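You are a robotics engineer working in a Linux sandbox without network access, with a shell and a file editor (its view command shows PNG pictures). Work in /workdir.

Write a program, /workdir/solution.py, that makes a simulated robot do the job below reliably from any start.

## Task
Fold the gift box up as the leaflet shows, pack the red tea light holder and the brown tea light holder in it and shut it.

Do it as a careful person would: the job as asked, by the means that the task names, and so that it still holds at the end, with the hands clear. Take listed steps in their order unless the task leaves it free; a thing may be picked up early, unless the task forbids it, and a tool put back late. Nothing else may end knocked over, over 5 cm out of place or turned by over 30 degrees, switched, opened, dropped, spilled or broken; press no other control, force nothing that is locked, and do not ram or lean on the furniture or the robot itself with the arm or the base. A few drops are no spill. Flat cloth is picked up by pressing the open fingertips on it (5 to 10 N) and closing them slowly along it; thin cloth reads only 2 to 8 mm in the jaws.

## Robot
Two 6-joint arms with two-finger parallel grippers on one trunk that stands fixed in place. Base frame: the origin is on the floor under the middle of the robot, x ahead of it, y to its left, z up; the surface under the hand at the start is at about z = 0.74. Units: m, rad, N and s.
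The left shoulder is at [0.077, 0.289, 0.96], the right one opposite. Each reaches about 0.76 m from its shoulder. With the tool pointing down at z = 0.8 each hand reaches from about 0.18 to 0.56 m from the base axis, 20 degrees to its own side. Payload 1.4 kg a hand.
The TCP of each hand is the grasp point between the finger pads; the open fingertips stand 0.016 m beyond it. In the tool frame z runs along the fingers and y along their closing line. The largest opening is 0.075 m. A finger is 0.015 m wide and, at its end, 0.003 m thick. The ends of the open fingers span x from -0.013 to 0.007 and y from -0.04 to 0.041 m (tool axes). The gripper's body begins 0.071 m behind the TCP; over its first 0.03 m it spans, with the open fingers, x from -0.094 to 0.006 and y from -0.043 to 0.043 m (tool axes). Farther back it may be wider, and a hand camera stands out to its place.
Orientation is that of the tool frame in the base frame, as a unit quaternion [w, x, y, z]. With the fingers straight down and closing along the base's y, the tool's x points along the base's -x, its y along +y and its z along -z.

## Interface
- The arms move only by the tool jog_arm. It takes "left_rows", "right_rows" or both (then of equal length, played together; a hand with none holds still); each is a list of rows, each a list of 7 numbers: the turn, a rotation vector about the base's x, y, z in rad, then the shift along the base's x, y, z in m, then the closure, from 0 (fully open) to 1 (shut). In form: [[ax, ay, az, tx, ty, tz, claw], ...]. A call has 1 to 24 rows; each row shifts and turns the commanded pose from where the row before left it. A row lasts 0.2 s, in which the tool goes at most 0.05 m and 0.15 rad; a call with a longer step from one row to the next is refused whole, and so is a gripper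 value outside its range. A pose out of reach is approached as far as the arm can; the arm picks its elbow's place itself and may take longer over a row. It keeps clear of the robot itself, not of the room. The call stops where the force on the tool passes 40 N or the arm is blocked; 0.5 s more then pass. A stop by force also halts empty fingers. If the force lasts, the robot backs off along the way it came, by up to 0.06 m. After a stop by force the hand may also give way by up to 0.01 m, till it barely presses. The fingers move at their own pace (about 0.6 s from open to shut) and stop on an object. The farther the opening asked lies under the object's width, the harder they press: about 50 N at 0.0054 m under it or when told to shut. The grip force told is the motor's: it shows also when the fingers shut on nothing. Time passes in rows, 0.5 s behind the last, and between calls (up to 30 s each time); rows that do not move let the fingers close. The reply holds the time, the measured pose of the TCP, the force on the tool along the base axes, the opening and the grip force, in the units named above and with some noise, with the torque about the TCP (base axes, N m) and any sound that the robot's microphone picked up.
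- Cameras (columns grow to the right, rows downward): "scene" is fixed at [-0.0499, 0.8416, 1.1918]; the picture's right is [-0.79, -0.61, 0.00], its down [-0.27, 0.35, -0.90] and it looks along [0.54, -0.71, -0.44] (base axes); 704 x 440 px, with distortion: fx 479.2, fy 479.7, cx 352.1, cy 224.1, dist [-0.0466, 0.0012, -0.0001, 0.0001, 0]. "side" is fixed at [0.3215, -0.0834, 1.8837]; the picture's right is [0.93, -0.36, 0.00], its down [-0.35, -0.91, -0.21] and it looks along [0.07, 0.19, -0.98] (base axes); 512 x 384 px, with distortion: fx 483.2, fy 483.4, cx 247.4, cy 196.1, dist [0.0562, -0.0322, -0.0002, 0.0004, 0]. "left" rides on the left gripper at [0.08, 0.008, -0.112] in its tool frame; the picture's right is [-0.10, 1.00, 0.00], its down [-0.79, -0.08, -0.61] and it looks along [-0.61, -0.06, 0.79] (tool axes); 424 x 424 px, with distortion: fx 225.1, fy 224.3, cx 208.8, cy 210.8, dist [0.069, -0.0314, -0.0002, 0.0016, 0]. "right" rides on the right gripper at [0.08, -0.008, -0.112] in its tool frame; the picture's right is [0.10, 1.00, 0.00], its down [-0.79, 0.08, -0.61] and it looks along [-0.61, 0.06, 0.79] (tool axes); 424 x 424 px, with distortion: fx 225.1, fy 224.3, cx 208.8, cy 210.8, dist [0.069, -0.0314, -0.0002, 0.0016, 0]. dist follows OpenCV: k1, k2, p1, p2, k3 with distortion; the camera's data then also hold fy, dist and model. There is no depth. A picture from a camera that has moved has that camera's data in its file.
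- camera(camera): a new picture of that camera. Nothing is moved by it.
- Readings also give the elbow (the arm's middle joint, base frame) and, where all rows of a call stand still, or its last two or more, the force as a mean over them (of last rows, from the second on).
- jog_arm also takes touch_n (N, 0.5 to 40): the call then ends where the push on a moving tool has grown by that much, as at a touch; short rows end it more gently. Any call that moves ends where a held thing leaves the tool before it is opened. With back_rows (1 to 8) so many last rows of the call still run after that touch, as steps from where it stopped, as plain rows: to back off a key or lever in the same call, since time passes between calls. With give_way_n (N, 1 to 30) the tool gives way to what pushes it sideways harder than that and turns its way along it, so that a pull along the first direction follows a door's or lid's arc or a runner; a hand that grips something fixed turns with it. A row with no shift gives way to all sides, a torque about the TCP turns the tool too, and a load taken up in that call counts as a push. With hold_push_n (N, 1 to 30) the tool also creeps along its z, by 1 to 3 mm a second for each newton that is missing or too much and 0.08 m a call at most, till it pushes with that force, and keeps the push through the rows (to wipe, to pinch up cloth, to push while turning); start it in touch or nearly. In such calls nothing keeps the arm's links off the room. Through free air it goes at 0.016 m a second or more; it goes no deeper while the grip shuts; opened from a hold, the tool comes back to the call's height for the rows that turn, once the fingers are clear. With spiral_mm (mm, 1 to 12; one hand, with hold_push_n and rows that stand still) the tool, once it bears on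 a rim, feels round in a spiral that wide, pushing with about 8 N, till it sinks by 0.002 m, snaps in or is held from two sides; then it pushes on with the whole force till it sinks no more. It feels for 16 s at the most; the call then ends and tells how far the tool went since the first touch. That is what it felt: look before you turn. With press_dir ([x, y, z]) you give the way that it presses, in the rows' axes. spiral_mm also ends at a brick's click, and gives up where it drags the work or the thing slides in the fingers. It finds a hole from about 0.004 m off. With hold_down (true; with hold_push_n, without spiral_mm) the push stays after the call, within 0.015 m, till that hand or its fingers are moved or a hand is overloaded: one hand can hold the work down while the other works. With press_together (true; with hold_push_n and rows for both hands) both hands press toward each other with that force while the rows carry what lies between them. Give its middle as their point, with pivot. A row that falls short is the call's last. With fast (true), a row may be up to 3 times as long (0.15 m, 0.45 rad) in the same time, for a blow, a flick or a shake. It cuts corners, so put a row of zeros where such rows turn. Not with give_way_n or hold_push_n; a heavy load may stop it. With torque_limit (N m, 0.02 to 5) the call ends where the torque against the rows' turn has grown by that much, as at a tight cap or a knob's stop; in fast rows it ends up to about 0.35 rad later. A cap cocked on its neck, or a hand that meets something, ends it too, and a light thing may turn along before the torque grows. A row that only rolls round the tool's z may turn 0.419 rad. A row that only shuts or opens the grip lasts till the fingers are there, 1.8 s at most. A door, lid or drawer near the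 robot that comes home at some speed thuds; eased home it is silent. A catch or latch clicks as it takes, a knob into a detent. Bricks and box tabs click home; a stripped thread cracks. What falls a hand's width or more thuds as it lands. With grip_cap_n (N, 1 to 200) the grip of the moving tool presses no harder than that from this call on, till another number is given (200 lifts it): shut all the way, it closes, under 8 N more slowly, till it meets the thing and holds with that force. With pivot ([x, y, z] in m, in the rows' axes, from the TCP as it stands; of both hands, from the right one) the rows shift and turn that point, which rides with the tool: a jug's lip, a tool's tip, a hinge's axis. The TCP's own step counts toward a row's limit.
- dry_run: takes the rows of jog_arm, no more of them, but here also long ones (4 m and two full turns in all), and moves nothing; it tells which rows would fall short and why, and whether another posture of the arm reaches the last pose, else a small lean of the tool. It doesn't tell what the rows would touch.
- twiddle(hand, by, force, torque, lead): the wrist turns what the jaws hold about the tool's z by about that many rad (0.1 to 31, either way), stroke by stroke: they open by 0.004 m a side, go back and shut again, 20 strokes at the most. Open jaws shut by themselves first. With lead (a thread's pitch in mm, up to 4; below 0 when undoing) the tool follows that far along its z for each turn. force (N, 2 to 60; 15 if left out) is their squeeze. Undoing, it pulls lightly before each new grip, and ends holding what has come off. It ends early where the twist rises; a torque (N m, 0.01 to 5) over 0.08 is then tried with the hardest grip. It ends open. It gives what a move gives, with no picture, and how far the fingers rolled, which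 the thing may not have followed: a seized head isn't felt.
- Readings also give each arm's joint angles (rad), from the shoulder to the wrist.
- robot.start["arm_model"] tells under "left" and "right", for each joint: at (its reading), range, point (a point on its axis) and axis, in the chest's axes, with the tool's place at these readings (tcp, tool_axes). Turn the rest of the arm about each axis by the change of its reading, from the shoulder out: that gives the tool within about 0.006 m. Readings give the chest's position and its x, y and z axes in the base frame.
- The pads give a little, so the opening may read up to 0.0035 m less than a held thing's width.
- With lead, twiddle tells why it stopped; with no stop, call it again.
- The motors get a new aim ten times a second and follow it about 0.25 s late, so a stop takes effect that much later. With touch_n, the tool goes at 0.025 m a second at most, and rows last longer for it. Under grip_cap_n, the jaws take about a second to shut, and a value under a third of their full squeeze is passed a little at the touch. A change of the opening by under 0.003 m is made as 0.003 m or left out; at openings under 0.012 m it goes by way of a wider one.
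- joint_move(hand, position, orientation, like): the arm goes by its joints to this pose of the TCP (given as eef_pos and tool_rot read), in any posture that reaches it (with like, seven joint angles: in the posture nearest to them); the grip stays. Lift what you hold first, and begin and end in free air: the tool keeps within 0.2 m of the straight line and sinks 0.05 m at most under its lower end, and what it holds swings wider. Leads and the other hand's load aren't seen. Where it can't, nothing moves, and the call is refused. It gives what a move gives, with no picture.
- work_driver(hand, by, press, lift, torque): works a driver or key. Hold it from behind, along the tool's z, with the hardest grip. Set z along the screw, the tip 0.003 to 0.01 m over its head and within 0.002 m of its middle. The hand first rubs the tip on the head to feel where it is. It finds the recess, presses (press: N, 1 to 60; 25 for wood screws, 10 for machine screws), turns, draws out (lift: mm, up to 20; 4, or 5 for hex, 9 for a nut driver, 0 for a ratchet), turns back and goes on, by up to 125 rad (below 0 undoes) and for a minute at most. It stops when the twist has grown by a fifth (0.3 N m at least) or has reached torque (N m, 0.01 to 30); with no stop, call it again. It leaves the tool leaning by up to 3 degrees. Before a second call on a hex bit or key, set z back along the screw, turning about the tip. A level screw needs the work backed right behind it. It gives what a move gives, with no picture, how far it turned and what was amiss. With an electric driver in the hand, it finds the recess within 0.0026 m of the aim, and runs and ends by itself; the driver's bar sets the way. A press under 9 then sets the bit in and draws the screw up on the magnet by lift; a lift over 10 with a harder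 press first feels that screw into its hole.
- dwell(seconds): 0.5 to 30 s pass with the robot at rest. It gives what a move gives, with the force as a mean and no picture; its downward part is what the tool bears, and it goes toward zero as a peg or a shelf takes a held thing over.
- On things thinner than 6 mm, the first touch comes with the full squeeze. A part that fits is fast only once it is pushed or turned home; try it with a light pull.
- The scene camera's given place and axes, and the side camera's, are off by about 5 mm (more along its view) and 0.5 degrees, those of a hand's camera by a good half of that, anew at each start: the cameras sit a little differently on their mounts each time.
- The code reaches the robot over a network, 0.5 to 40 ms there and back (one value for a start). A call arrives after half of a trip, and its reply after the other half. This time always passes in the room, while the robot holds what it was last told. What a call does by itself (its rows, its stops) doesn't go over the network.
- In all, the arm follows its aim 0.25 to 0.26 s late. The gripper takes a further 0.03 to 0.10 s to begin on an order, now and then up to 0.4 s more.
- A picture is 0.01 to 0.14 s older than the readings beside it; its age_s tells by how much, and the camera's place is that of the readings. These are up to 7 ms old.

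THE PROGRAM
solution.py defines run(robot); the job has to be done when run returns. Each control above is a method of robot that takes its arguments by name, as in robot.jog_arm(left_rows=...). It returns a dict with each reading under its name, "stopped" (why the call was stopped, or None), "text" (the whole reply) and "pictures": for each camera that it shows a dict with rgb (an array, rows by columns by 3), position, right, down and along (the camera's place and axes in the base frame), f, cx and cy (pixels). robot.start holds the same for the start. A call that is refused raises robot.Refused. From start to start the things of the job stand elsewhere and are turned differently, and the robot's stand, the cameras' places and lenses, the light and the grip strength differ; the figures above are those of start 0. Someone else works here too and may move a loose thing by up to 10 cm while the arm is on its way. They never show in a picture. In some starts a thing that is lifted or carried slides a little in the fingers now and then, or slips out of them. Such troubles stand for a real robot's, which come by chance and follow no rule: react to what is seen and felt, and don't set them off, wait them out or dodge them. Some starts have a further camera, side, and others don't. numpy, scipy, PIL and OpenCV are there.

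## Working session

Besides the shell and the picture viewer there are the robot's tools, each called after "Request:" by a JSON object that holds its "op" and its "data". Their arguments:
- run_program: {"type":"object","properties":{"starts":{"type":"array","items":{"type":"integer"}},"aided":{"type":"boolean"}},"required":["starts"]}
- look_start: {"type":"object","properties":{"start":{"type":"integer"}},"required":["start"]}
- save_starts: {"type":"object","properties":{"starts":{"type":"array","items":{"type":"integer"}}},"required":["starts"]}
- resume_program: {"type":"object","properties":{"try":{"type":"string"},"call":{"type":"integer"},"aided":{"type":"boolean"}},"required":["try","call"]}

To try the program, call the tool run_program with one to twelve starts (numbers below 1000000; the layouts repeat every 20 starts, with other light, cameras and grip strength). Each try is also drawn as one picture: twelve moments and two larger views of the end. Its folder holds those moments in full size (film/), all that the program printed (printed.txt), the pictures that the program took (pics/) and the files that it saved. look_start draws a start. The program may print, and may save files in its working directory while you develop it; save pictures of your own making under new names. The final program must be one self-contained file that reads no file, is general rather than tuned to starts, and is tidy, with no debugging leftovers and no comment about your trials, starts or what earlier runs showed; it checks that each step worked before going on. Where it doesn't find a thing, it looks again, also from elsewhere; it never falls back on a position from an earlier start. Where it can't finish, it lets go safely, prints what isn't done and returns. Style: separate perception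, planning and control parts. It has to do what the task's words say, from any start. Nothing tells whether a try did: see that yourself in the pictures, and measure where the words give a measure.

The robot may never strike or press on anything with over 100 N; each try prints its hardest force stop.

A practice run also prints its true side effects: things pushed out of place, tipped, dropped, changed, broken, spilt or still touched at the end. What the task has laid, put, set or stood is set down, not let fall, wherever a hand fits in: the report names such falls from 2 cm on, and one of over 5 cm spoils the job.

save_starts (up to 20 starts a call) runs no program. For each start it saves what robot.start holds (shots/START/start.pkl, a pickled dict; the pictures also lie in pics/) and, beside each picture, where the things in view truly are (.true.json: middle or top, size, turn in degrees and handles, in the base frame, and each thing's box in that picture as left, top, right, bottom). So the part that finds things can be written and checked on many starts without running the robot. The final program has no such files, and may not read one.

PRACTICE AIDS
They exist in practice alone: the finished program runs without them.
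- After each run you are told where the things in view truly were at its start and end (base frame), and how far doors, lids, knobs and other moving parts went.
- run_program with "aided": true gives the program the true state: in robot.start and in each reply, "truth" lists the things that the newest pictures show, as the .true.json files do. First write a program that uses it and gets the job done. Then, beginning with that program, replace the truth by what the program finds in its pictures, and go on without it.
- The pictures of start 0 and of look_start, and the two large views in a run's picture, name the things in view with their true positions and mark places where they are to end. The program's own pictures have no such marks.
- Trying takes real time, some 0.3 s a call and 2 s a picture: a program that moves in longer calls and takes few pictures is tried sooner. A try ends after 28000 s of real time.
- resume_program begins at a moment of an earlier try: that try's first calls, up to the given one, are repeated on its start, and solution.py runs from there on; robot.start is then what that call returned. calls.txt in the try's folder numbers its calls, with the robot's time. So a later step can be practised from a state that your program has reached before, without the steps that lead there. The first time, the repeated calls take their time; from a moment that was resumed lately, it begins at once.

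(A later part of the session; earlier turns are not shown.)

Request:
{"op": "run_program", "data": {"starts": [200,201,203,204,205,206,208,209,210,211,212,213]}}

```text
start 200: the program ran to its end; ended at 2356 s after 889 calls; force stops 2, the hardest at 40 N; side effects: none; picture: runs/136_start200/film.png
truly, at the start (base frame, m): gift box middle [0.386, 0.145, 0.741], turned 23.0 degrees; tea light holder middle [0.436, -0.12, 0.749], turned 142.0 degrees; gift box inside top [0.385, 0.146, 0.743], turned 23.0 degrees; tea light holder middle [0.593, -0.068, 0.749], turned -109.0 degrees; gift box back wall middle [0.344, 0.242, 0.741], turned to -0.0 degrees (shut 90.0, open 0.0); gift box left back ear middle [0.243, 0.198, 0.741], turned to 0.0 degrees (shut 90.0, open 0.0); gift box left side middle [0.284, 0.101, 0.741], turned to 0.0 degrees (shut 90.0, open 0.0); gift box lid middle [0.304, 0.334, 0.741], turned to -0.0 degrees (shut 90.0, open 0.0); gift box right back ear middle [0.446, 0.285, 0.741], turned to 0.0 degrees (shut 90.0, open 0.0); gift box right side middle [0.487, 0.189, 0.741], turned to 0.0 degrees (shut 90.0, open 0.0); gift box left lid wing middle [0.211, 0.298, 0.741], turned to 0.0 degrees (shut 90.0, open 0.0); gift box right lid wing middle [0.395, 0.377, 0.741], turned to 0.0 degrees (shut 90.0, open 0.0); gift box front wall middle [0.427, 0.048, 0.741], turned to -0.0 degrees (shut 90.0, open 0.0); mill collar middle [0.355, -0.338, 0.748], turned -90.0 degrees; gift box left front ear middle [0.326, 0.003, 0.741], turned to -0.0 degrees (shut 90.0, open 0.0); gift box wall top middle [0.438, 0.023, 0.741], turned to -0.0 degrees (shut 90.0, open 0.0)
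truly, at the end (base frame, m): gift box middle [0.33, 0.068, 0.741], turned -15.0 degrees; tea light holder middle [0.293, 0.08, 0.752], turned 101.0 degrees; gift box inside top [0.331, 0.07, 0.743], turned -15.0 degrees; tea light holder middle [0.593, -0.068, 0.749], turned -109.0 degrees; pyramid post middle [0.39, 0.592, 0.8], turned -90.0 degrees; turned tree middle [0.295, 0.627, 0.765], turned -90.0 degrees; pyramid post middle [0.39, 0.652, 0.8], turned -90.0 degrees; turned tree middle [0.295, 0.687, 0.765], turned -90.0 degrees; gift box lid flap middle [0.385, 0.272, 0.906], turned to 63.9 degrees (shut 90.0, open 0.0); mill collar middle [0.355, -0.338, 0.748], turned -90.0 degrees; pyramid post middle [0.39, 0.712, 0.8], turned -90.0 degrees; turned tree middle [0.295, 0.747, 0.765], turned -90.0 degrees; gift box left lid wing middle [0.292, 0.24, 0.846], turned to 91.5 degrees (shut 90.0, open 0.0); mill foot middle [0.505, -0.458, 0.827], turned -90.0 degrees; mill barrel middle [0.49, -0.663, 0.775], turned -90.0 degrees; pyramid post middle [0.39, 0.772, 0.8], turned -90.0 degrees
truly, parts that move: gift box back wall turns from 90 (shut) to 0 (open) degrees: -0 at the start, -1.3 to 90.5 on the way, 42 at the end; gift box left back ear turns from 90 (shut) to 0 (open) degrees: 0 at the start, -20 to 146.6 on the way, 87.5 at the end; gift box left side turns from 90 (shut) to 0 (open) degrees: 0 at the start, 0 to 143.2 on the way, 89.5 at the end; gift box lid turns from 90 (shut) to 0 (open) degrees: -0 at the start, -0.5 to 18.5 on the way, 6.3 at the end; gift box right back ear turns from 90 (shut) to 0 (open) degrees: 0 at the start, -27.9 to 148 on the way, 88.4 at the end; gift box right side turns from 90 (shut) to 0 (open) degrees: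 0 at the start, 0 to 146.6 on the way, 89.8 at the end; gift box left lid wing turns from 90 (shut) to 0 (open) degrees: 0 at the start, 0 to 157.9 on the way, 91.5 at the end; gift box right lid wing turns from 90 (shut) to 0 (open) degrees: 0 at the start, 0 to 159.7 on the way, 95.4 at the end
Could not pack the brown tea light holder: 7 attempts have failed.
Also not done: shut the lid

start 201: the program ran to its end; ended at 2772 s after 1069 calls; force stops 1, the hardest at 40 N; side effects: none; picture: runs/136_start201/film.png
truly, at the start (base frame, m): gift box middle [0.297, 0.16, 0.741], turned 23.0 degrees; tea light holder middle [0.224, -0.11, 0.749], turned -166.0 degrees; gift box inside top [0.297, 0.161, 0.743], turned 23.0 degrees; tea light holder middle [0.432, -0.137, 0.749], turned 95.0 degrees; gift box right side middle [0.399, 0.203, 0.741], turned to 0.0 degrees (shut 90.0, open 0.0); gift box leaflet middle [0.527, 0.167, 0.887], turned -91.0 degrees; gift box back wall middle [0.256, 0.257, 0.741], turned to -0.0 degrees (shut 90.0, open 0.0); gift box right back ear middle [0.358, 0.299, 0.741], turned to 0.0 degrees (shut 90.0, open 0.0); mill collar middle [0.255, -0.388, 0.748], turned -90.0 degrees; gift box front wall middle [0.338, 0.062, 0.741], turned to -0.0 degrees (shut 90.0, open 0.0); mill knob middle [0.355, -0.388, 0.75], turned -90.0 degrees; gift box right front ear middle [0.441, 0.104, 0.741], turned to -0.0 degrees (shut 90.0, open 0.0); gift box left side middle [0.195, 0.116, 0.741], turned to 0.0 degrees (shut 90.0, open 0.0); gift box left back ear middle [0.154, 0.213, 0.741], turned to 0.0 degrees (shut 90.0, open 0.0); gift box lid middle [0.217, 0.349, 0.741], turned to -0.0 degrees (shut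 90.0, open 0.0); gift box right lid wing middle [0.308, 0.391, 0.741], turned to 0.0 degrees (shut 90.0, open 0.0)
truly, at the end (base frame, m): gift box middle [0.353, 0.035, 0.741], turned 2.0 degrees; tea light holder middle [0.317, 0.039, 0.752], turned -121.0 degrees; gift box inside top [0.353, 0.037, 0.743], turned 2.0 degrees; tea light holder middle [0.401, 0.041, 0.752], turned 80.0 degrees; pyramid post middle [0.29, 0.542, 0.8], turned -90.0 degrees; pyramid post middle [0.29, 0.602, 0.8], turned -90.0 degrees; turned tree middle [0.195, 0.577, 0.765], turned -90.0 degrees; pyramid post middle [0.29, 0.662, 0.8], turned -90.0 degrees; mill collar middle [0.255, -0.388, 0.748], turned -90.0 degrees; mill foot middle [0.405, -0.508, 0.827], turned -90.0 degrees; mill knob middle [0.355, -0.388, 0.75], turned -90.0 degrees; pyramid post middle [0.29, 0.722, 0.8], turned -90.0 degrees; top cross middle [0.392, 0.592, 0.745], turned -90.0 degrees; pepper mill leaflet middle [0.533, -0.508, 0.887], turned -90.0 degrees; mill barrel middle [0.39, -0.713, 0.775], turned -90.0 degrees; maple band middle [0.225, -0.293, 0.746], turned -90.0 degrees
truly, parts that move: gift box right side turns from 90 (shut) to 0 (open) degrees: 0 at the start, 0 to 145.3 on the way, 89.6 at the end; gift box back wall turns from 90 (shut) to 0 (open) degrees: -0 at the start, -0.6 to 90.5 on the way, 88.6 at the end; gift box right back ear turns from 90 (shut) to 0 (open) degrees: 0 at the start, -25.6 to 147.8 on the way, 89.5 at the end; gift box front wall turns from 90 (shut) to 0 (open) degrees: -0 at the start, -0.2 to 91.2 on the way, 89.4 at the end; gift box right front ear turns from 90 (shut) to 0 (open) degrees: -0 at the start, -25.6 to 139 on the way, 89.6 at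 the end; gift box left side turns from 90 (shut) to 0 (open) degrees: 0 at the start, 0 to 143.9 on the way, 89.6 at the end; gift box left back ear turns from 90 (shut) to 0 (open) degrees: 0 at the start, -21.8 to 146.7 on the way, 89.5 at the end; gift box lid turns from 90 (shut) to 0 (open) degrees: -0 at the start, -0.7 to 93.9 on the way, 93.9 at the end
The box is folded, packed and shut.

start 203: the program ran to its end; ended at 2301 s after 892 calls; force stops 0; side effects: none; picture: runs/136_start203/film.png
truly, at the start (base frame, m): gift box middle [0.308, -0.083, 0.741], turned -3.0 degrees; tea light holder middle [0.494, -0.187, 0.749], turned -13.0 degrees; gift box inside top [0.308, -0.081, 0.743], turned -3.0 degrees; tea light holder middle [0.284, -0.315, 0.749], turned 104.0 degrees; mill head middle [0.385, -0.393, 0.759], turned -90.0 degrees; gift box back wall middle [0.314, 0.023, 0.741], turned to -0.0 degrees (shut 90.0, open 0.0); maple band middle [0.275, -0.393, 0.746], turned -90.0 degrees; gift box left back ear middle [0.204, 0.029, 0.741], turned to 0.0 degrees (shut 90.0, open 0.0); gift box left side middle [0.197, -0.076, 0.741], turned to 0.0 degrees (shut 90.0, open 0.0); mill collar middle [0.305, -0.488, 0.748], turned -90.0 degrees; mill knob middle [0.405, -0.488, 0.75], turned -90.0 degrees; gift box inner wall middle [0.298, -0.242, 0.741], turned to 0.0 degrees (shut 90.0, open 0.0); gift box lid middle [0.32, 0.123, 0.741], turned to 0.0 degrees (shut 90.0, open 0.0); gift box right back ear middle [0.424, 0.016, 0.741], turned to 0.0 degrees (shut 90.0, open 0.0); gift box right side middle [0.418, -0.089, 0.741], turned to 0.0 degrees (shut 90.0, open 0.0); gift box left lid wing middle [0.22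, 0.133, 0.741], turned to 0.0 degrees (shut 90.0, open 0.0)
truly, at the end (base frame, m): gift box middle [0.316, -0.012, 0.741], turned -15.0 degrees; tea light holder middle [0.276, -0.003, 0.752], turned 33.0 degrees; gift box inside top [0.316, -0.011, 0.743], turned -15.0 degrees; tea light holder middle [0.348, -0.018, 0.752], turned -109.0 degrees; pyramid post middle [0.34, 0.442, 0.8], turned -90.0 degrees; turned tree middle [0.245, 0.477, 0.765], turned -90.0 degrees; mill collar middle [0.305, -0.488, 0.748], turned -90.0 degrees; maple band middle [0.275, -0.393, 0.746], turned -90.0 degrees; top cross middle [0.442, 0.492, 0.745], turned -90.0 degrees; mill knob middle [0.405, -0.488, 0.75], turned -90.0 degrees; mill head middle [0.385, -0.393, 0.759], turned -90.0 degrees; mill foot middle [0.455, -0.608, 0.827], turned -90.0 degrees; pepper mill leaflet middle [0.583, -0.608, 0.887], turned -90.0 degrees; mill barrel middle [0.44, -0.813, 0.775], turned -90.0 degrees
truly, parts that move: gift box back wall turns from 90 (shut) to 0 (open) degrees: -0 at the start, -0.9 to 90.5 on the way, 87.6 at the end; gift box left back ear turns from 90 (shut) to 0 (open) degrees: 0 at the start, -40.7 to 146.7 on the way, 89.4 at the end; gift box left side turns from 90 (shut) to 0 (open) degrees: 0 at the start, 0 to 149.6 on the way, 89.8 at the end; gift box inner wall turns from 90 (shut) to 0 (open) degrees: 0 at the start, -0.1 to 110.3 on the way, 86 at the end; gift box lid turns from 90 (shut) to 0 (open) degrees: 0 at the start, -0.9 to 94.9 on the way, 94.9 at the end; gift box right back ear turns from 90 (shut) to 0 (open) degrees: 0 at the start, -43.9 to 148.1 on the way, 90 at the end; gift box right side turns from 90 (shut) to 0 (open) degrees: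 0 at the start, 0 to 150.4 on the way, 89.7 at the end; gift box left lid wing turns from 90 (shut) to 0 (open) degrees: 0 at the start, 0 to 156.8 on the way, 93.8 at the end
The box is folded, packed and shut.

start 204: the program ran to its end; ended at 2506 s after 959 calls; force stops 1, the hardest at 40 N; side effects: none; picture: runs/136_start204/film.png
truly, at the start (base frame, m): gift box middle [0.27, 0.182, 0.741], turned 11.0 degrees; tea light holder middle [0.357, -0.089, 0.749], turned -14.0 degrees; gift box inside top [0.27, 0.184, 0.743], turned 11.0 degrees; tea light holder middle [0.524, -0.117, 0.749], turned 139.0 degrees; pepper mill leaflet middle [0.533, -0.458, 0.887], turned -90.0 degrees; mill foot middle [0.405, -0.458, 0.827], turned -90.0 degrees; gift box right back ear middle [0.36, 0.306, 0.741], turned to 0.0 degrees (shut 90.0, open 0.0); gift box leaflet middle [0.532, 0.202, 0.887], turned -90.0 degrees; gift box right side middle [0.379, 0.203, 0.741], turned to 0.0 degrees (shut 90.0, open 0.0); gift box back wall middle [0.251, 0.286, 0.741], turned to -0.0 degrees (shut 90.0, open 0.0); mill knob middle [0.355, -0.338, 0.75], turned -90.0 degrees; gift box right lid wing middle [0.33, 0.406, 0.741], turned to 0.0 degrees (shut 90.0, open 0.0); mill collar middle [0.255, -0.338, 0.748], turned -90.0 degrees; gift box lid middle [0.232, 0.385, 0.741], turned to 0.0 degrees (shut 90.0, open 0.0); mill barrel middle [0.39, -0.663, 0.775], turned -90.0 degrees; gift box right front ear middle [0.399, 0.097, 0.741], turned to -0.0 degrees (shut 90.0, open 0.0)
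truly, at the end (base frame, m): gift box middle [0.357, 0.068, 0.741], turned 3.0 degrees; tea light holder middle [0.318, 0.071, 0.752], turned -13.0 degrees; gift box inside top [0.357, 0.07, 0.743], turned 3.0 degrees; tea light holder middle [0.391, 0.072, 0.752], turned -22.0 degrees; pyramid post middle [0.29, 0.592, 0.8], turned -90.0 degrees; pyramid post middle [0.29, 0.652, 0.8], turned -90.0 degrees; turned tree middle [0.195, 0.627, 0.765], turned -90.0 degrees; pyramid post middle [0.29, 0.712, 0.8], turned -90.0 degrees; mill foot middle [0.405, -0.458, 0.827], turned -90.0 degrees; mill barrel middle [0.39, -0.663, 0.775], turned -90.0 degrees; mill collar middle [0.255, -0.338, 0.748], turned -90.0 degrees; top cross middle [0.392, 0.642, 0.745], turned -90.0 degrees; mill knob middle [0.355, -0.338, 0.75], turned -90.0 degrees; pepper mill leaflet middle [0.533, -0.458, 0.887], turned -90.0 degrees; pyramid post middle [0.29, 0.772, 0.8], turned -90.0 degrees; mill head middle [0.335, -0.243, 0.759], turned -90.0 degrees
truly, parts that move: gift box right back ear turns from 90 (shut) to 0 (open) degrees: 0 at the start, -54.2 to 147.8 on the way, 89.6 at the end; gift box right side turns from 90 (shut) to 0 (open) degrees: 0 at the start, 0 to 153.2 on the way, 90.3 at the end; gift box back wall turns from 90 (shut) to 0 (open) degrees: -0 at the start, -0.5 to 90.5 on the way, 89.4 at the end; gift box right lid wing turns from 90 (shut) to 0 (open) degrees: 0 at the start, 0 to 163.3 on the way, 94.9 at the end; gift box lid turns from 90 (shut) to 0 (open) degrees: 0 at the start, -0.7 to 93.1 on the way, 93.1 at the end; gift box right front ear turns from 90 (shut) to 0 (open) degrees: -0 at the start, -54.2 to 139.4 on the way, 89.6 at the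 end; gift box left back ear turns from 90 (shut) to 0 (open) degrees: 0 at the start, -13.2 to 147 on the way, 89.5 at the end; gift box front wall turns from 90 (shut) to 0 (open) degrees: -0 at the start, -0.1 to 90.7 on the way, 89.4 at the end
The box is folded, packed and shut.

start 205: the program ran to its end; ended at 2303 s after 884 calls; force stops 2, the hardest at 40 N; side effects: none; picture: runs/136_start205/film.png
truly, at the start (base frame, m): gift box middle [0.285, 0.052, 0.741], turned 20.0 degrees; tea light holder middle [0.197, -0.238, 0.749], turned 79.0 degrees; gift box inside top [0.285, 0.053, 0.743], turned 20.0 degrees; tea light holder middle [0.354, -0.233, 0.749], turned 151.0 degrees; pyramid post middle [0.29, 0.442, 0.8], turned -90.0 degrees; pyramid post middle [0.29, 0.502, 0.8], turned -90.0 degrees; pyramid post middle [0.29, 0.562, 0.8], turned -90.0 degrees; turned tree middle [0.195, 0.477, 0.765], turned -90.0 degrees; gift box right lid wing middle [0.31, 0.282, 0.741], turned to 0.0 degrees (shut 90.0, open 0.0); mill head middle [0.335, -0.393, 0.759], turned -90.0 degrees; gift box lid flap middle [0.184, 0.336, 0.741], turned to 0.0 degrees (shut 90.0, open 0.0); top cross middle [0.392, 0.492, 0.745], turned -90.0 degrees; turned tree middle [0.195, 0.537, 0.765], turned -90.0 degrees; gift box inner wall middle [0.339, -0.099, 0.741], turned to 0.0 degrees (shut 90.0, open 0.0); gift box lid middle [0.216, 0.246, 0.741], turned to -0.0 degrees (shut 90.0, open 0.0); maple band middle [0.225, -0.393, 0.746], turned -90.0 degrees
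truly, at the end (base frame, m): gift box middle [0.353, -0.044, 0.741], turned 0.0 degrees; tea light holder middle [0.302, -0.043, 0.752], turned 124.0 degrees; gift box inside top [0.353, -0.042, 0.743], turned 0.0 degrees; tea light holder middle [0.382, -0.041, 0.752], turned 29.0 degrees; pyramid post middle [0.29, 0.502, 0.8], turned -90.0 degrees; pyramid post middle [0.29, 0.562, 0.8], turned -90.0 degrees; pyramid post middle [0.29, 0.442, 0.8], turned -90.0 degrees; pyramid post middle [0.29, 0.622, 0.8], turned -90.0 degrees; turned tree middle [0.195, 0.537, 0.765], turned -90.0 degrees; turned tree middle [0.195, 0.477, 0.765], turned -90.0 degrees; mill collar middle [0.255, -0.488, 0.748], turned -90.0 degrees; mill knob middle [0.355, -0.488, 0.75], turned -90.0 degrees; top cross middle [0.392, 0.492, 0.745], turned -90.0 degrees; maple band middle [0.225, -0.393, 0.746], turned -90.0 degrees; mill head middle [0.335, -0.393, 0.759], turned -90.0 degrees; turntable spindle middle [0.4, 0.642, 0.812], turned -90.0 degrees
truly, parts that move: gift box right lid wing turns from 90 (shut) to 0 (open) degrees: 0 at the start, 0 to 160.2 on the way, 95.4 at the end; gift box lid flap turns from 90 (shut) to 0 (open) degrees: 0 at the start, 0 to 120.1 on the way, 86.3 at the end; gift box inner wall turns from 90 (shut) to 0 (open) degrees: 0 at the start, -0.1 to 109.2 on the way, 88.9 at the end; gift box lid turns from 90 (shut) to 0 (open) degrees: -0 at the start, -0.9 to 93.7 on the way, 93.7 at the end; gift box left front ear turns from 90 (shut) to 0 (open) degrees: -0 at the start, -23 to 140 on the way, 89.6 at the end; gift box right back ear turns from 90 (shut) to 0 (open) degrees: 0 at the start, -26.9 to 147.6 on the way, 89.5 at the end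; gift box wall top turns from 90 (shut) to 0 (open) degrees: -0 at the start, -0.1 to 119.6 on the way, 90.2 at the end; gift box back wall turns from 90 (shut) to 0 (open) degrees: -0 at the start, -0.8 to 90.5 on the way, 88.8 at the end
The box is folded, packed and shut.

start 206: the program ran to its end; ended at 2141 s after 829 calls; force stops 0; side effects: none; picture: runs/136_start206/film.png
truly, at the start (base frame, m): gift box middle [0.379, 0.204, 0.741], turned 19.0 degrees; tea light holder middle [0.348, -0.036, 0.749], turned 4.0 degrees; gift box inside top [0.379, 0.206, 0.743], turned 19.0 degrees; tea light holder middle [0.361, -0.128, 0.749], turned 14.0 degrees; maple band middle [0.325, -0.243, 0.746], turned -90.0 degrees; gift box left front ear middle [0.309, 0.067, 0.741], turned to -0.0 degrees (shut 90.0, open 0.0); gift box left side middle [0.274, 0.169, 0.741], turned to 0.0 degrees (shut 90.0, open 0.0); mill head middle [0.435, -0.243, 0.759], turned -90.0 degrees; gift box inner wall middle [0.43, 0.053, 0.741], turned to 0.0 degrees (shut 90.0, open 0.0); gift box left back ear middle [0.241, 0.269, 0.741], turned to 0.0 degrees (shut 90.0, open 0.0); gift box wall top middle [0.422, 0.078, 0.741], turned to -0.0 degrees (shut 90.0, open 0.0); gift box front wall middle [0.413, 0.104, 0.741], turned to -0.0 degrees (shut 90.0, open 0.0); gift box back wall middle [0.346, 0.305, 0.741], turned to -0.0 degrees (shut 90.0, open 0.0); mill collar middle [0.355, -0.338, 0.748], turned -90.0 degrees; gift box left lid wing middle [0.217, 0.371, 0.741], turned to 0.0 degrees (shut 90.0, open 0.0); gift box right side middle [0.484, 0.24, 0.741], turned to 0.0 degrees (shut 90.0, open 0.0)
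truly, at the end (base frame, m): gift box middle [0.375, 0.035, 0.741], turned 1.0 degrees; tea light holder middle [0.335, 0.037, 0.752], turned -84.0 degrees; gift box inside top [0.375, 0.037, 0.743], turned 1.0 degrees; tea light holder middle [0.406, 0.04, 0.752], turned 91.0 degrees; turned tree middle [0.295, 0.627, 0.765], turned -90.0 degrees; pyramid post middle [0.39, 0.592, 0.8], turned -90.0 degrees; pyramid post middle [0.39, 0.652, 0.8], turned -90.0 degrees; turned tree middle [0.295, 0.687, 0.765], turned -90.0 degrees; pyramid post middle [0.39, 0.712, 0.8], turned -90.0 degrees; mill collar middle [0.355, -0.338, 0.748], turned -90.0 degrees; turned tree middle [0.295, 0.747, 0.765], turned -90.0 degrees; pyramid post middle [0.39, 0.772, 0.8], turned -90.0 degrees; mill foot middle [0.505, -0.458, 0.827], turned -90.0 degrees; mill barrel middle [0.49, -0.663, 0.775], turned -90.0 degrees; top cross middle [0.492, 0.642, 0.745], turned -90.0 degrees; mill knob middle [0.455, -0.338, 0.75], turned -90.0 degrees
truly, parts that move: gift box left front ear turns from 90 (shut) to 0 (open) degrees: -0 at the start, -23.7 to 139.5 on the way, 89.6 at the end; gift box left side turns from 90 (shut) to 0 (open) degrees: 0 at the start, 0 to 144.6 on the way, 89.5 at the end; gift box inner wall turns from 90 (shut) to 0 (open) degrees: 0 at the start, -1.3 to 107.4 on the way, 91.9 at the end; gift box left back ear turns from 90 (shut) to 0 (open) degrees: 0 at the start, -23.7 to 146.9 on the way, 89.5 at the end; gift box wall top turns from 90 (shut) to 0 (open) degrees: -0 at the start, -0 to 115.7 on the way, 87.2 at the end; gift box front wall turns from 90 (shut) to 0 (open) degrees: -0 at the start, -0.1 to 91.1 on the way, 89.4 at the end;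 gift box back wall turns from 90 (shut) to 0 (open) degrees: -0 at the start, -1.2 to 90.5 on the way, 89.2 at the end; gift box left lid wing turns from 90 (shut) to 0 (open) degrees: 0 at the start, 0 to 158.8 on the way, 94.8 at the end
The box is folded, packed and shut.

start 208: the program ran to its end; ended at 2597 s after 1035 calls; force stops 1, the hardest at 40 N; side effects: none; picture: runs/136_start208/film.png
truly, at the start (base frame, m): gift box middle [0.249, 0.188, 0.741], turned -7.0 degrees; tea light holder middle [0.288, -0.094, 0.749], turned 89.0 degrees; gift box inside top [0.25, 0.19, 0.743], turned -7.0 degrees; tea light holder middle [0.373, 0.003, 0.749], turned 103.0 degrees; mill foot middle [0.405, -0.408, 0.827], turned -90.0 degrees; gift box right back ear middle [0.372, 0.279, 0.741], turned to 0.0 degrees (shut 90.0, open 0.0); gift box right side middle [0.359, 0.175, 0.741], turned to 0.0 degrees (shut 90.0, open 0.0); gift box back wall middle [0.262, 0.293, 0.741], turned to -0.0 degrees (shut 90.0, open 0.0); gift box leaflet middle [0.531, 0.255, 0.887], turned -91.0 degrees; mill collar middle [0.255, -0.288, 0.748], turned -90.0 degrees; mill knob middle [0.355, -0.288, 0.75], turned -90.0 degrees; pepper mill leaflet middle [0.533, -0.408, 0.887], turned -90.0 degrees; gift box right lid wing middle [0.374, 0.384, 0.741], turned to 0.0 degrees (shut 90.0, open 0.0); gift box lid middle [0.274, 0.393, 0.741], turned to 0.0 degrees (shut 90.0, open 0.0); gift box right front ear middle [0.346, 0.068, 0.741], turned to -0.0 degrees (shut 90.0, open 0.0); gift box front wall middle [0.237, 0.083, 0.741], turned to -0.0 degrees (shut 90.0, open 0.0)
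truly, at the end (base frame, m): gift box middle [0.36, 0.057, 0.741], turned 1.0 degrees; tea light holder middle [0.31, 0.066, 0.752], turned -29.0 degrees; gift box inside top [0.36, 0.059, 0.743], turned 1.0 degrees; tea light holder middle [0.393, 0.062, 0.752], turned 139.0 degrees; pyramid post middle [0.29, 0.642, 0.8], turned -90.0 degrees; pyramid post middle [0.29, 0.702, 0.8], turned -90.0 degrees; mill barrel middle [0.39, -0.613, 0.775], turned -90.0 degrees; turned tree middle [0.195, 0.677, 0.765], turned -90.0 degrees; mill foot middle [0.42, -0.409, 0.827], turned -113.0 degrees; top cross middle [0.392, 0.692, 0.745], turned -90.0 degrees; mill collar middle [0.255, -0.288, 0.748], turned -90.0 degrees; pepper mill leaflet middle [0.533, -0.408, 0.887], turned -90.0 degrees; mill knob middle [0.355, -0.288, 0.75], turned -90.0 degrees; gift box leaflet middle [0.531, 0.255, 0.887], turned -91.0 degrees; maple band middle [0.225, -0.193, 0.746], turned -90.0 degrees; mill head middle [0.335, -0.193, 0.759], turned -90.0 degrees
truly, parts that move: gift box right back ear turns from 90 (shut) to 0 (open) degrees: 0 at the start, -27.9 to 147.8 on the way, 89.4 at the end; gift box right side turns from 90 (shut) to 0 (open) degrees: 0 at the start, 0 to 146.5 on the way, 89.6 at the end; gift box back wall turns from 90 (shut) to 0 (open) degrees: -0 at the start, -0.6 to 90.5 on the way, 87.9 at the end; gift box right lid wing turns from 90 (shut) to 0 (open) degrees: 0 at the start, 0 to 157.6 on the way, 94.1 at the end; gift box lid turns from 90 (shut) to 0 (open) degrees: 0 at the start, -0.7 to 94.6 on the way, 94.6 at the end; gift box right front ear turns from 90 (shut) to 0 (open) degrees: -0 at the start, -27.9 to 139.2 on the way, 89.6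 at the end; gift box front wall turns from 90 (shut) to 0 (open) degrees: -0 at the start, -0.2 to 90.9 on the way, 89.4 at the end; gift box left back ear turns from 90 (shut) to 0 (open) degrees: 0 at the start, -27.9 to 146.9 on the way, 89.4 at the end
The box is folded, packed and shut.

start 209: the program ran to its end; ended at 2374 s after 888 calls; force stops 2, the hardest at 47 N; side effects: none; picture: runs/136_start209/film.png
truly, at the start (base frame, m): gift box middle [0.334, 0.186, 0.741], turned -8.0 degrees; tea light holder middle [0.246, -0.05, 0.749], turned -122.0 degrees; gift box inside top [0.334, 0.188, 0.743], turned -8.0 degrees; tea light holder middle [0.456, -0.096, 0.749], turned -74.0 degrees; mill foot middle [0.455, -0.458, 0.827], turned -90.0 degrees; pepper mill leaflet middle [0.583, -0.458, 0.887], turned -90.0 degrees; mill knob middle [0.405, -0.338, 0.75], turned -90.0 degrees; mill collar middle [0.305, -0.338, 0.748], turned -90.0 degrees; mill head middle [0.385, -0.243, 0.759], turned -90.0 degrees; mill barrel middle [0.44, -0.663, 0.775], turned -90.0 degrees; gift box back wall middle [0.348, 0.291, 0.741], turned to -0.0 degrees (shut 90.0, open 0.0); gift box left back ear middle [0.239, 0.306, 0.741], turned to 0.0 degrees (shut 90.0, open 0.0); gift box left side middle [0.224, 0.202, 0.741], turned to 0.0 degrees (shut 90.0, open 0.0); maple band middle [0.275, -0.243, 0.746], turned -90.0 degrees; gift box lid middle [0.362, 0.391, 0.741], turned to 0.0 degrees (shut 90.0, open 0.0); gift box right back ear middle [0.458, 0.275, 0.741], turned to 0.0 degrees (shut 90.0, open 0.0)
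truly, at the end (base frame, m): gift box middle [0.41, 0.065, 0.741], turned 3.0 degrees; tea light holder middle [0.366, 0.07, 0.752], turned -120.0 degrees; gift box inside top [0.41, 0.067, 0.743], turned 3.0 degrees; tea light holder middle [0.445, 0.074, 0.752], turned 16.0 degrees; pyramid post middle [0.34, 0.592, 0.8], turned -90.0 degrees; turned tree middle [0.245, 0.627, 0.765], turned -90.0 degrees; pyramid post middle [0.34, 0.652, 0.8], turned -90.0 degrees; turned tree middle [0.245, 0.687, 0.765], turned -90.0 degrees; pyramid post middle [0.34, 0.712, 0.8], turned -90.0 degrees; mill collar middle [0.305, -0.338, 0.748], turned -90.0 degrees; mill foot middle [0.455, -0.458, 0.827], turned -90.0 degrees; turned tree middle [0.245, 0.747, 0.765], turned -90.0 degrees; mill barrel middle [0.44, -0.663, 0.775], turned -90.0 degrees; mill knob middle [0.405, -0.338, 0.75], turned -90.0 degrees; pyramid post middle [0.34, 0.772, 0.8], turned -90.0 degrees; top cross middle [0.442, 0.642, 0.745], turned -90.0 degrees
truly, parts that move: gift box back wall turns from 90 (shut) to 0 (open) degrees: -0 at the start, -1.6 to 90.5 on the way, 88.9 at the end; gift box left back ear turns from 90 (shut) to 0 (open) degrees: 0 at the start, -25 to 147.4 on the way, 89.5 at the end; gift box left side turns from 90 (shut) to 0 (open) degrees: 0 at the start, 0 to 145.1 on the way, 89.5 at the end; gift box lid turns from 90 (shut) to 0 (open) degrees: 0 at the start, -0.8 to 93.6 on the way, 93.6 at the end; gift box right back ear turns from 90 (shut) to 0 (open) degrees: 0 at the start, -27.9 to 146.9 on the way, 89.5 at the end; gift box right side turns from 90 (shut) to 0 (open) degrees: 0 at the start, 0 to 148.1 on the way, 89.5 at the end; gift box left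 lid wing turns from 90 (shut) to 0 (open) degrees: 0 at the start, 0 to 159.2 on the way, 92.2 at the end; gift box inner wall turns from 90 (shut) to 0 (open) degrees: 0 at the start, 0 to 108.5 on the way, 86.3 at the end
The box is folded, packed and shut.

start 210: the program ran to its end; ended at 2467 s after 974 calls; force stops 1, the hardest at 40 N; side effects: none; picture: runs/136_start210/film.png
truly, at the start (base frame, m): gift box middle [0.28, 0.261, 0.741], turned 2.0 degrees; tea light holder middle [0.249, -0.044, 0.749], turned -63.0 degrees; gift box inside top [0.28, 0.263, 0.743], turned 2.0 degrees; tea light holder middle [0.464, -0.034, 0.749], turned 18.0 degrees; mill foot middle [0.405, -0.408, 0.827], turned -90.0 degrees; mill knob middle [0.355, -0.288, 0.75], turned -90.0 degrees; mill collar middle [0.255, -0.288, 0.748], turned -90.0 degrees; pepper mill leaflet middle [0.533, -0.408, 0.887], turned -90.0 degrees; mill head middle [0.335, -0.193, 0.759], turned -90.0 degrees; maple band middle [0.225, -0.193, 0.746], turned -90.0 degrees; gift box leaflet middle [0.533, 0.252, 0.887], turned -90.0 degrees; gift box right side middle [0.391, 0.264, 0.741], turned to 0.0 degrees (shut 90.0, open 0.0); gift box back wall middle [0.277, 0.367, 0.741], turned to -0.0 degrees (shut 90.0, open 0.0); gift box front wall middle [0.283, 0.155, 0.741], turned to -0.0 degrees (shut 90.0, open 0.0); gift box left side middle [0.169, 0.258, 0.741], turned to 0.0 degrees (shut 90.0, open 0.0); gift box wall top middle [0.283, 0.128, 0.741], turned to -0.0 degrees (shut 90.0, open 0.0)
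truly, at the end (base frame, m): gift box middle [0.355, 0.097, 0.741], turned 0.0 degrees; gift box inside top [0.355, 0.099, 0.743], turned 0.0 degrees; tea light holder middle [0.379, 0.099, 0.752], turned -101.0 degrees; pyramid post middle [0.29, 0.642, 0.8], turned -90.0 degrees; pyramid post middle [0.29, 0.702, 0.8], turned -90.0 degrees; turned tree middle [0.195, 0.677, 0.765], turned -90.0 degrees; mill barrel middle [0.39, -0.613, 0.775], turned -90.0 degrees; mill foot middle [0.405, -0.408, 0.827], turned -90.0 degrees; turned tree middle [0.195, 0.737, 0.765], turned -90.0 degrees; pyramid post middle [0.29, 0.762, 0.8], turned -90.0 degrees; top cross middle [0.392, 0.692, 0.745], turned -90.0 degrees; mill collar middle [0.255, -0.288, 0.748], turned -90.0 degrees; pepper mill leaflet middle [0.533, -0.408, 0.887], turned -90.0 degrees; turned tree middle [0.195, 0.797, 0.765], turned -90.0 degrees; mill knob middle [0.355, -0.288, 0.75], turned -90.0 degrees; pyramid post middle [0.29, 0.822, 0.8], turned -90.0 degrees
truly, parts that move: gift box right side turns from 90 (shut) to 0 (open) degrees: 0 at the start, 0 to 148.3 on the way, 89.6 at the end; gift box back wall turns from 90 (shut) to 0 (open) degrees: -0 at the start, -0.7 to 90.5 on the way, 88.4 at the end; gift box front wall turns from 90 (shut) to 0 (open) degrees: -0 at the start, -0.2 to 90.7 on the way, 89.4 at the end; gift box left side turns from 90 (shut) to 0 (open) degrees: 0 at the start, 0 to 147.9 on the way, 89.6 at the end; gift box wall top turns from 90 (shut) to 0 (open) degrees: -0 at the start, -0.1 to 110.8 on the way, 93.3 at the end; gift box right back ear turns from 90 (shut) to 0 (open) degrees: 0 at the start, -35.3 to 147.3 on the way, 89.5 at the end;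 gift box right front ear turns from 90 (shut) to 0 (open) degrees: -0 at the start, -35.4 to 139.1 on the way, 89.6 at the end; gift box left back ear turns from 90 (shut) to 0 (open) degrees: 0 at the start, -33.7 to 146.4 on the way, 89.5 at the end
The box is folded, packed and shut.

start 211: the program ran to its end; ended at 2349 s after 906 calls; force stops 1, the hardest at 40 N; side effects: none; picture: runs/136_start211/film.png
truly, at the start (base frame, m): gift box middle [0.389, 0.175, 0.741], turned 4.0 degrees; tea light holder middle [0.292, -0.126, 0.749], turned 93.0 degrees; gift box inside top [0.389, 0.177, 0.743], turned 4.0 degrees; tea light holder middle [0.441, -0.124, 0.749], turned 115.0 degrees; gift box left side middle [0.279, 0.168, 0.741], turned to 0.0 degrees (shut 90.0, open 0.0); gift box back wall middle [0.382, 0.281, 0.741], turned to -0.0 degrees (shut 90.0, open 0.0); gift box left back ear middle [0.272, 0.273, 0.741], turned to 0.0 degrees (shut 90.0, open 0.0); mill collar middle [0.355, -0.338, 0.748], turned -90.0 degrees; gift box front wall middle [0.397, 0.07, 0.741], turned to -0.0 degrees (shut 90.0, open 0.0); gift box left front ear middle [0.286, 0.06, 0.741], turned to -0.0 degrees (shut 90.0, open 0.0); gift box right side middle [0.5, 0.183, 0.741], turned to 0.0 degrees (shut 90.0, open 0.0); gift box lid middle [0.375, 0.381, 0.741], turned to 0.0 degrees (shut 90.0, open 0.0); gift box left lid wing middle [0.274, 0.377, 0.741], turned to 0.0 degrees (shut 90.0, open 0.0); gift box right back ear middle [0.492, 0.288, 0.741], turned to 0.0 degrees (shut 90.0, open 0.0); gift box wall top middle [0.398, 0.043, 0.741], turned to -0.0 degrees (shut 90.0, open 0.0); maple band middle [0.325, -0.243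, 0.746], turned -90.0 degrees
truly, at the end (base frame, m): gift box middle [0.34, 0.067, 0.741], turned -15.0 degrees; tea light holder middle [0.296, 0.088, 0.752], turned 4.0 degrees; gift box inside top [0.34, 0.069, 0.743], turned -15.0 degrees; tea light holder middle [0.371, 0.06, 0.752], turned -139.0 degrees; turned tree middle [0.295, 0.627, 0.765], turned -90.0 degrees; pyramid post middle [0.39, 0.592, 0.8], turned -90.0 degrees; pyramid post middle [0.39, 0.652, 0.8], turned -90.0 degrees; turned tree middle [0.295, 0.687, 0.765], turned -90.0 degrees; pyramid post middle [0.39, 0.712, 0.8], turned -90.0 degrees; turned tree middle [0.295, 0.747, 0.765], turned -90.0 degrees; mill collar middle [0.355, -0.338, 0.748], turned -90.0 degrees; pyramid post middle [0.39, 0.772, 0.8], turned -90.0 degrees; mill foot middle [0.505, -0.458, 0.827], turned -90.0 degrees; top cross middle [0.492, 0.642, 0.745], turned -90.0 degrees; mill barrel middle [0.49, -0.663, 0.775], turned -90.0 degrees; mill knob middle [0.455, -0.338, 0.75], turned -90.0 degrees
truly, parts that move: gift box left side turns from 90 (shut) to 0 (open) degrees: 0 at the start, 0 to 146.6 on the way, 89.5 at the end; gift box back wall turns from 90 (shut) to 0 (open) degrees: -0 at the start, -1.5 to 90.5 on the way, 89.3 at the end; gift box left back ear turns from 90 (shut) to 0 (open) degrees: 0 at the start, -27.9 to 147.3 on the way, 89.5 at the end; gift box front wall turns from 90 (shut) to 0 (open) degrees: -0 at the start, -0.1 to 91.1 on the way, 89.4 at the end; gift box left front ear turns from 90 (shut) to 0 (open) degrees: -0 at the start, -27.9 to 139.1 on the way, 89.6 at the end; gift box right side turns from 90 (shut) to 0 (open) degrees: 0 at the start, 0 to 145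 on the way, 89.5 at the end; gift box lid turns from 90 (shut) to 0 (open) degrees: 0 at the start, -0.8 to 93.1 on the way, 93.1 at the end; gift box left lid wing turns from 90 (shut) to 0 (open) degrees: 0 at the start, 0 to 159.6 on the way, 94.1 at the end
The box is folded, packed and shut.

start 212: the program ran to its end; ended at 2144 s after 805 calls; force stops 0; side effects: none; picture: runs/136_start212/film.png
truly, at the start (base frame, m): gift box middle [0.321, -0.036, 0.741], turned -5.0 degrees; tea light holder middle [0.281, -0.3, 0.749], turned -21.0 degrees; gift box inside top [0.321, -0.035, 0.743], turned -5.0 degrees; tea light holder middle [0.558, -0.246, 0.749], turned -75.0 degrees; gift box left side middle [0.211, -0.028, 0.741], turned to 0.0 degrees (shut 90.0, open 0.0); gift box back wall middle [0.329, 0.069, 0.741], turned to -0.0 degrees (shut 90.0, open 0.0); gift box left back ear middle [0.219, 0.077, 0.741], turned to 0.0 degrees (shut 90.0, open 0.0); mill head middle [0.385, -0.393, 0.759], turned -90.0 degrees; maple band middle [0.275, -0.393, 0.746], turned -90.0 degrees; gift box inner wall middle [0.308, -0.196, 0.741], turned to 0.0 degrees (shut 90.0, open 0.0); gift box front wall middle [0.313, -0.142, 0.741], turned to -0.0 degrees (shut 90.0, open 0.0); gift box left front ear middle [0.202, -0.135, 0.741], turned to -0.0 degrees (shut 90.0, open 0.0); gift box right side middle [0.431, -0.045, 0.741], turned to 0.0 degrees (shut 90.0, open 0.0); gift box wall top middle [0.31, -0.169, 0.741], turned to -0.0 degrees (shut 90.0, open 0.0); gift box right back ear middle [0.439, 0.06, 0.741], turned to 0.0 degrees (shut 90.0, open 0.0); gift box lid middle [0.337, 0.169, 0.741], turned to 0.0 degrees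 (shut 90.0, open 0.0)
truly, at the end (base frame, m): gift box middle [0.384, -0.033, 0.741], turned 0.0 degrees; tea light holder middle [0.347, -0.036, 0.752], turned -154.0 degrees; gift box inside top [0.384, -0.031, 0.743], turned 0.0 degrees; tea light holder middle [0.429, -0.029, 0.752], turned -119.0 degrees; pyramid post middle [0.34, 0.502, 0.8], turned -90.0 degrees; pyramid post middle [0.34, 0.442, 0.8], turned -90.0 degrees; mill collar middle [0.305, -0.488, 0.748], turned -90.0 degrees; maple band middle [0.275, -0.393, 0.746], turned -90.0 degrees; mill knob middle [0.405, -0.488, 0.75], turned -90.0 degrees; mill head middle [0.385, -0.393, 0.759], turned -90.0 degrees; top cross middle [0.442, 0.492, 0.745], turned -90.0 degrees; mill foot middle [0.455, -0.608, 0.827], turned -90.0 degrees; pepper mill leaflet middle [0.583, -0.608, 0.887], turned -90.0 degrees; mill barrel middle [0.44, -0.813, 0.775], turned -90.0 degrees
truly, parts that move: gift box left side turns from 90 (shut) to 0 (open) degrees: 0 at the start, 0 to 146.8 on the way, 89.5 at the end; gift box back wall turns from 90 (shut) to 0 (open) degrees: -0 at the start, -1.3 to 90.5 on the way, 89.5 at the end; gift box left back ear turns from 90 (shut) to 0 (open) degrees: 0 at the start, -29 to 147.5 on the way, 89.5 at the end; gift box inner wall turns from 90 (shut) to 0 (open) degrees: 0 at the start, 0 to 109.6 on the way, 87.8 at the end; gift box front wall turns from 90 (shut) to 0 (open) degrees: -0 at the start, -0.2 to 90.8 on the way, 89.4 at the end; gift box left front ear turns from 90 (shut) to 0 (open) degrees: -0 at the start, -29 to 138.8 on the way, 89.6 at the end; gift box right side turns from 90 (shut) to 0 (open) degrees: 0 at the start, 0 to 149.4 on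 the way, 89.5 at the end; gift box wall top turns from 90 (shut) to 0 (open) degrees: -0 at the start, -0 to 106.8 on the way, 91.4 at the end
The box is folded, packed and shut.

start 213: the program ran to its end; ended at 3068 s after 1203 calls; force stops 1, the hardest at 40 N; side effects: none; picture: runs/136_start213/film.png
truly, at the start (base frame, m): gift box middle [0.236, 0.131, 0.741], turned 2.0 degrees; tea light holder middle [0.283, -0.149, 0.749], turned -130.0 degrees; gift box inside top [0.236, 0.132, 0.743], turned 2.0 degrees; tea light holder middle [0.451, -0.105, 0.749], turned -72.0 degrees; mill foot middle [0.405, -0.458, 0.827], turned -90.0 degrees; pepper mill leaflet middle [0.533, -0.458, 0.887], turned -90.0 degrees; mill barrel middle [0.39, -0.663, 0.775], turned -90.0 degrees; mill knob middle [0.355, -0.338, 0.75], turned -90.0 degrees; mill collar middle [0.255, -0.338, 0.748], turned -90.0 degrees; gift box right side middle [0.346, 0.135, 0.741], turned to 0.0 degrees (shut 90.0, open 0.0); gift box leaflet middle [0.533, 0.202, 0.887], turned -90.0 degrees; gift box right back ear middle [0.342, 0.24, 0.741], turned to 0.0 degrees (shut 90.0, open 0.0); gift box back wall middle [0.232, 0.236, 0.741], turned to -0.0 degrees (shut 90.0, open 0.0); gift box right front ear middle [0.35, 0.027, 0.741], turned to -0.0 degrees (shut 90.0, open 0.0); gift box front wall middle [0.24, 0.025, 0.741], turned to -0.0 degrees (shut 90.0, open 0.0); gift box wall top middle [0.241, -0.002, 0.741], turned to -0.0 degrees (shut 90.0, open 0.0)
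truly, at the end (base frame, m): gift box middle [0.355, 0.092, 0.741], turned 0.0 degrees; tea light holder middle [0.318, 0.088, 0.752], turned 112.0 degrees; gift box inside top [0.355, 0.094, 0.743], turned 0.0 degrees; tea light holder middle [0.396, 0.095, 0.752], turned -87.0 degrees; pyramid post middle [0.29, 0.592, 0.8], turned -90.0 degrees; pyramid post middle [0.29, 0.652, 0.8], turned -90.0 degrees; turned tree middle [0.195, 0.627, 0.765], turned -90.0 degrees; pyramid post middle [0.29, 0.712, 0.8], turned -90.0 degrees; turned tree middle [0.195, 0.687, 0.765], turned -90.0 degrees; mill foot middle [0.405, -0.458, 0.827], turned -90.0 degrees; top cross middle [0.392, 0.642, 0.745], turned -90.0 degrees; mill barrel middle [0.39, -0.663, 0.775], turned -90.0 degrees; mill collar middle [0.255, -0.338, 0.748], turned -90.0 degrees; turned tree middle [0.195, 0.747, 0.765], turned -90.0 degrees; mill knob middle [0.355, -0.338, 0.75], turned -90.0 degrees; pepper mill leaflet middle [0.533, -0.458, 0.887], turned -90.0 degrees
truly, parts that move: gift box right side turns from 90 (shut) to 0 (open) degrees: 0 at the start, 0 to 152.1 on the way, 90.3 at the end; gift box right back ear turns from 90 (shut) to 0 (open) degrees: 0 at the start, -50.4 to 147.9 on the way, 89.4 at the end; gift box back wall turns from 90 (shut) to 0 (open) degrees: -0 at the start, -1.2 to 90.5 on the way, 87.6 at the end; gift box right front ear turns from 90 (shut) to 0 (open) degrees: -0 at the start, -50.5 to 138.8 on the way, 89.6 at the end; gift box front wall turns from 90 (shut) to 0 (open) degrees: -0 at the start, -0.2 to 90.7 on the way, 89.4 at the end; gift box wall top turns from 90 (shut) to 0 (open) degrees: -0 at the start, -0.1 to 118.2 on the way,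 94.5 at the end; gift box inner wall turns from 90 (shut) to 0 (open) degrees: 0 at the start, -0.6 to 109 on the way, 84.6 at the end; gift box left front ear turns from 90 (shut) to 0 (open) degrees: -0 at the start, -23.4 to 138.3 on the way, 89.6 at the end
The box is folded, packed and shut.
```

```bash
cd /workdir; cat runs/136_start200/printed.txt | tail -20; ls runs/136_start200 runs/136_start200/pics | head -20; ls runs/136_start200/pics | wc -l; tail -120 runs/136_start200/calls.txt | cut -c1-200
```

```text
Could not pack the brown tea light holder: 7 attempts have failed.
Also not done: shut the lid
runs/136_start200:
calls.txt
film
film.png
pics
printed.txt
solution.py

runs/136_start200/pics:
000_left.json
000_left.png
000_right.json
000_right.png
000_scene.json
000_scene.png
000_side.json
000_side.png
002_right.json
002_right.png
005_right.json
298
770 2056.2 s jog_arm
771 2056.2 s camera
772 2070.1 s jog_arm
773 2073.0 s jog_arm
774 2073.0 s camera
775 2073.9 s jog_arm
776 2074.8 s jog_arm
777 2075.6 s jog_arm
778 2077.1 s jog_arm
779 2078.0 s jog_arm
780 2078.7 s jog_arm
781 2080.4 s jog_arm
782 2082.7 s jog_arm
783 2085.1 s jog_arm
784 2088.3 s jog_arm
785 2088.3 s camera
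786 2092.3 s jog_arm
787 2092.3 s camera
788 2106.9 s jog_arm
789 2106.9 s camera
790 2108.3 s jog_arm
791 2109.0 s jog_arm
792 2110.6 s jog_arm
793 2112.3 s jog_arm
794 2114.6 s jog_arm
795 2116.9 s jog_arm
796 2120.1 s jog_arm
797 2120.1 s camera
798 2126.5 s jog_arm
799 2129.0 s jog_arm
800 2133.9 s jog_arm
801 2133.9 s camera
802 2146.1 s jog_arm
803 2151.7 s jog_arm
804 2152.4 s jog_arm
805 2152.4 s camera
806 2154.0 s jog_arm
807 2154.7 s jog_arm
808 2155.4 s jog_arm
809 2156.9 s jog_arm
810 2157.6 s jog_arm
811 2158.3 s jog_arm
812 2160.1 s jog_arm
813 2162.4 s jog_arm
814 2164.7 s jog_arm
815 2167.9 s jog_arm
816 2167.9 s camera
817 2173.5 s jog_arm
818 2173.5 s camera
819 2186.6 s jog_arm
820 2186.6 s camera
821 2188.0 s jog_arm
822 2188.7 s jog_arm
823 2189.4 s jog_arm
824 2190.9 s jog_arm
825 2191.6 s jog_arm
826 2192.3 s jog_arm
827 2194.1 s jog_arm
828 2196.4 s jog_arm
829 2198.7 s jog_arm
830 2201.9 s jog_arm
831 2201.9 s camera
832 2208.3 s jog_arm
833 2210.8 s jog_arm
834 2215.7 s jog_arm
835 2215.7 s camera
836 2228.0 s jog_arm
837 2233.6 s jog_arm
838 2234.3 s jog_arm
839 2234.3 s camera
840 2235.6 s jog_arm
841 2236.3 s jog_arm
842 2237.8 s jog_arm
843 2238.5 s jog_arm
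844 2239.2 s jog_arm
845 2241.0 s jog_arm
846 2243.3 s jog_arm
847 2245.6 s jog_arm
848 2248.8 s jog_arm
849 2248.8 s camera
850 2255.2 s jog_arm
851 2257.7 s jog_arm
852 2262.7 s jog_arm
853 2262.7 s camera
854 2275.3 s jog_arm
855 2280.8 s jog_arm
856 2281.6 s jog_arm
857 2281.6 s camera
858 2282.9 s jog_arm
859 2284.4 s jog_arm
860 2285.2 s jog_arm
861 2287.5 s jog_arm
862 2289.8 s jog_arm
863 2292.2 s jog_arm
864 2295.3 s jog_arm
865 2295.3 s camera
866 2300.9 s jog_arm
867 2300.9 s camera
868 2315.8 s jog_arm
869 2315.8 s camera
870 2317.1 s jog_arm
871 2317.8 s jog_arm
872 2318.6 s jog_arm
873 2320.1 s jog_arm
874 2320.8 s jog_arm
875 2321.5 s jog_arm
876 2323.7 s jog_arm
877 2326.0 s jog_arm
878 2328.3 s jog_arm
879 2331.7 s jog_arm
880 2331.7 s camera
881 2338.1 s jog_arm
882 2340.6 s jog_arm
883 2345.5 s jog_arm
884 2345.5 s camera
885 2347.8 s jog_arm
886 2348.9 s jog_arm
887 2350.6 s jog_arm
888 2351.7 s jog_arm
889 2355.6 s jog_arm
```

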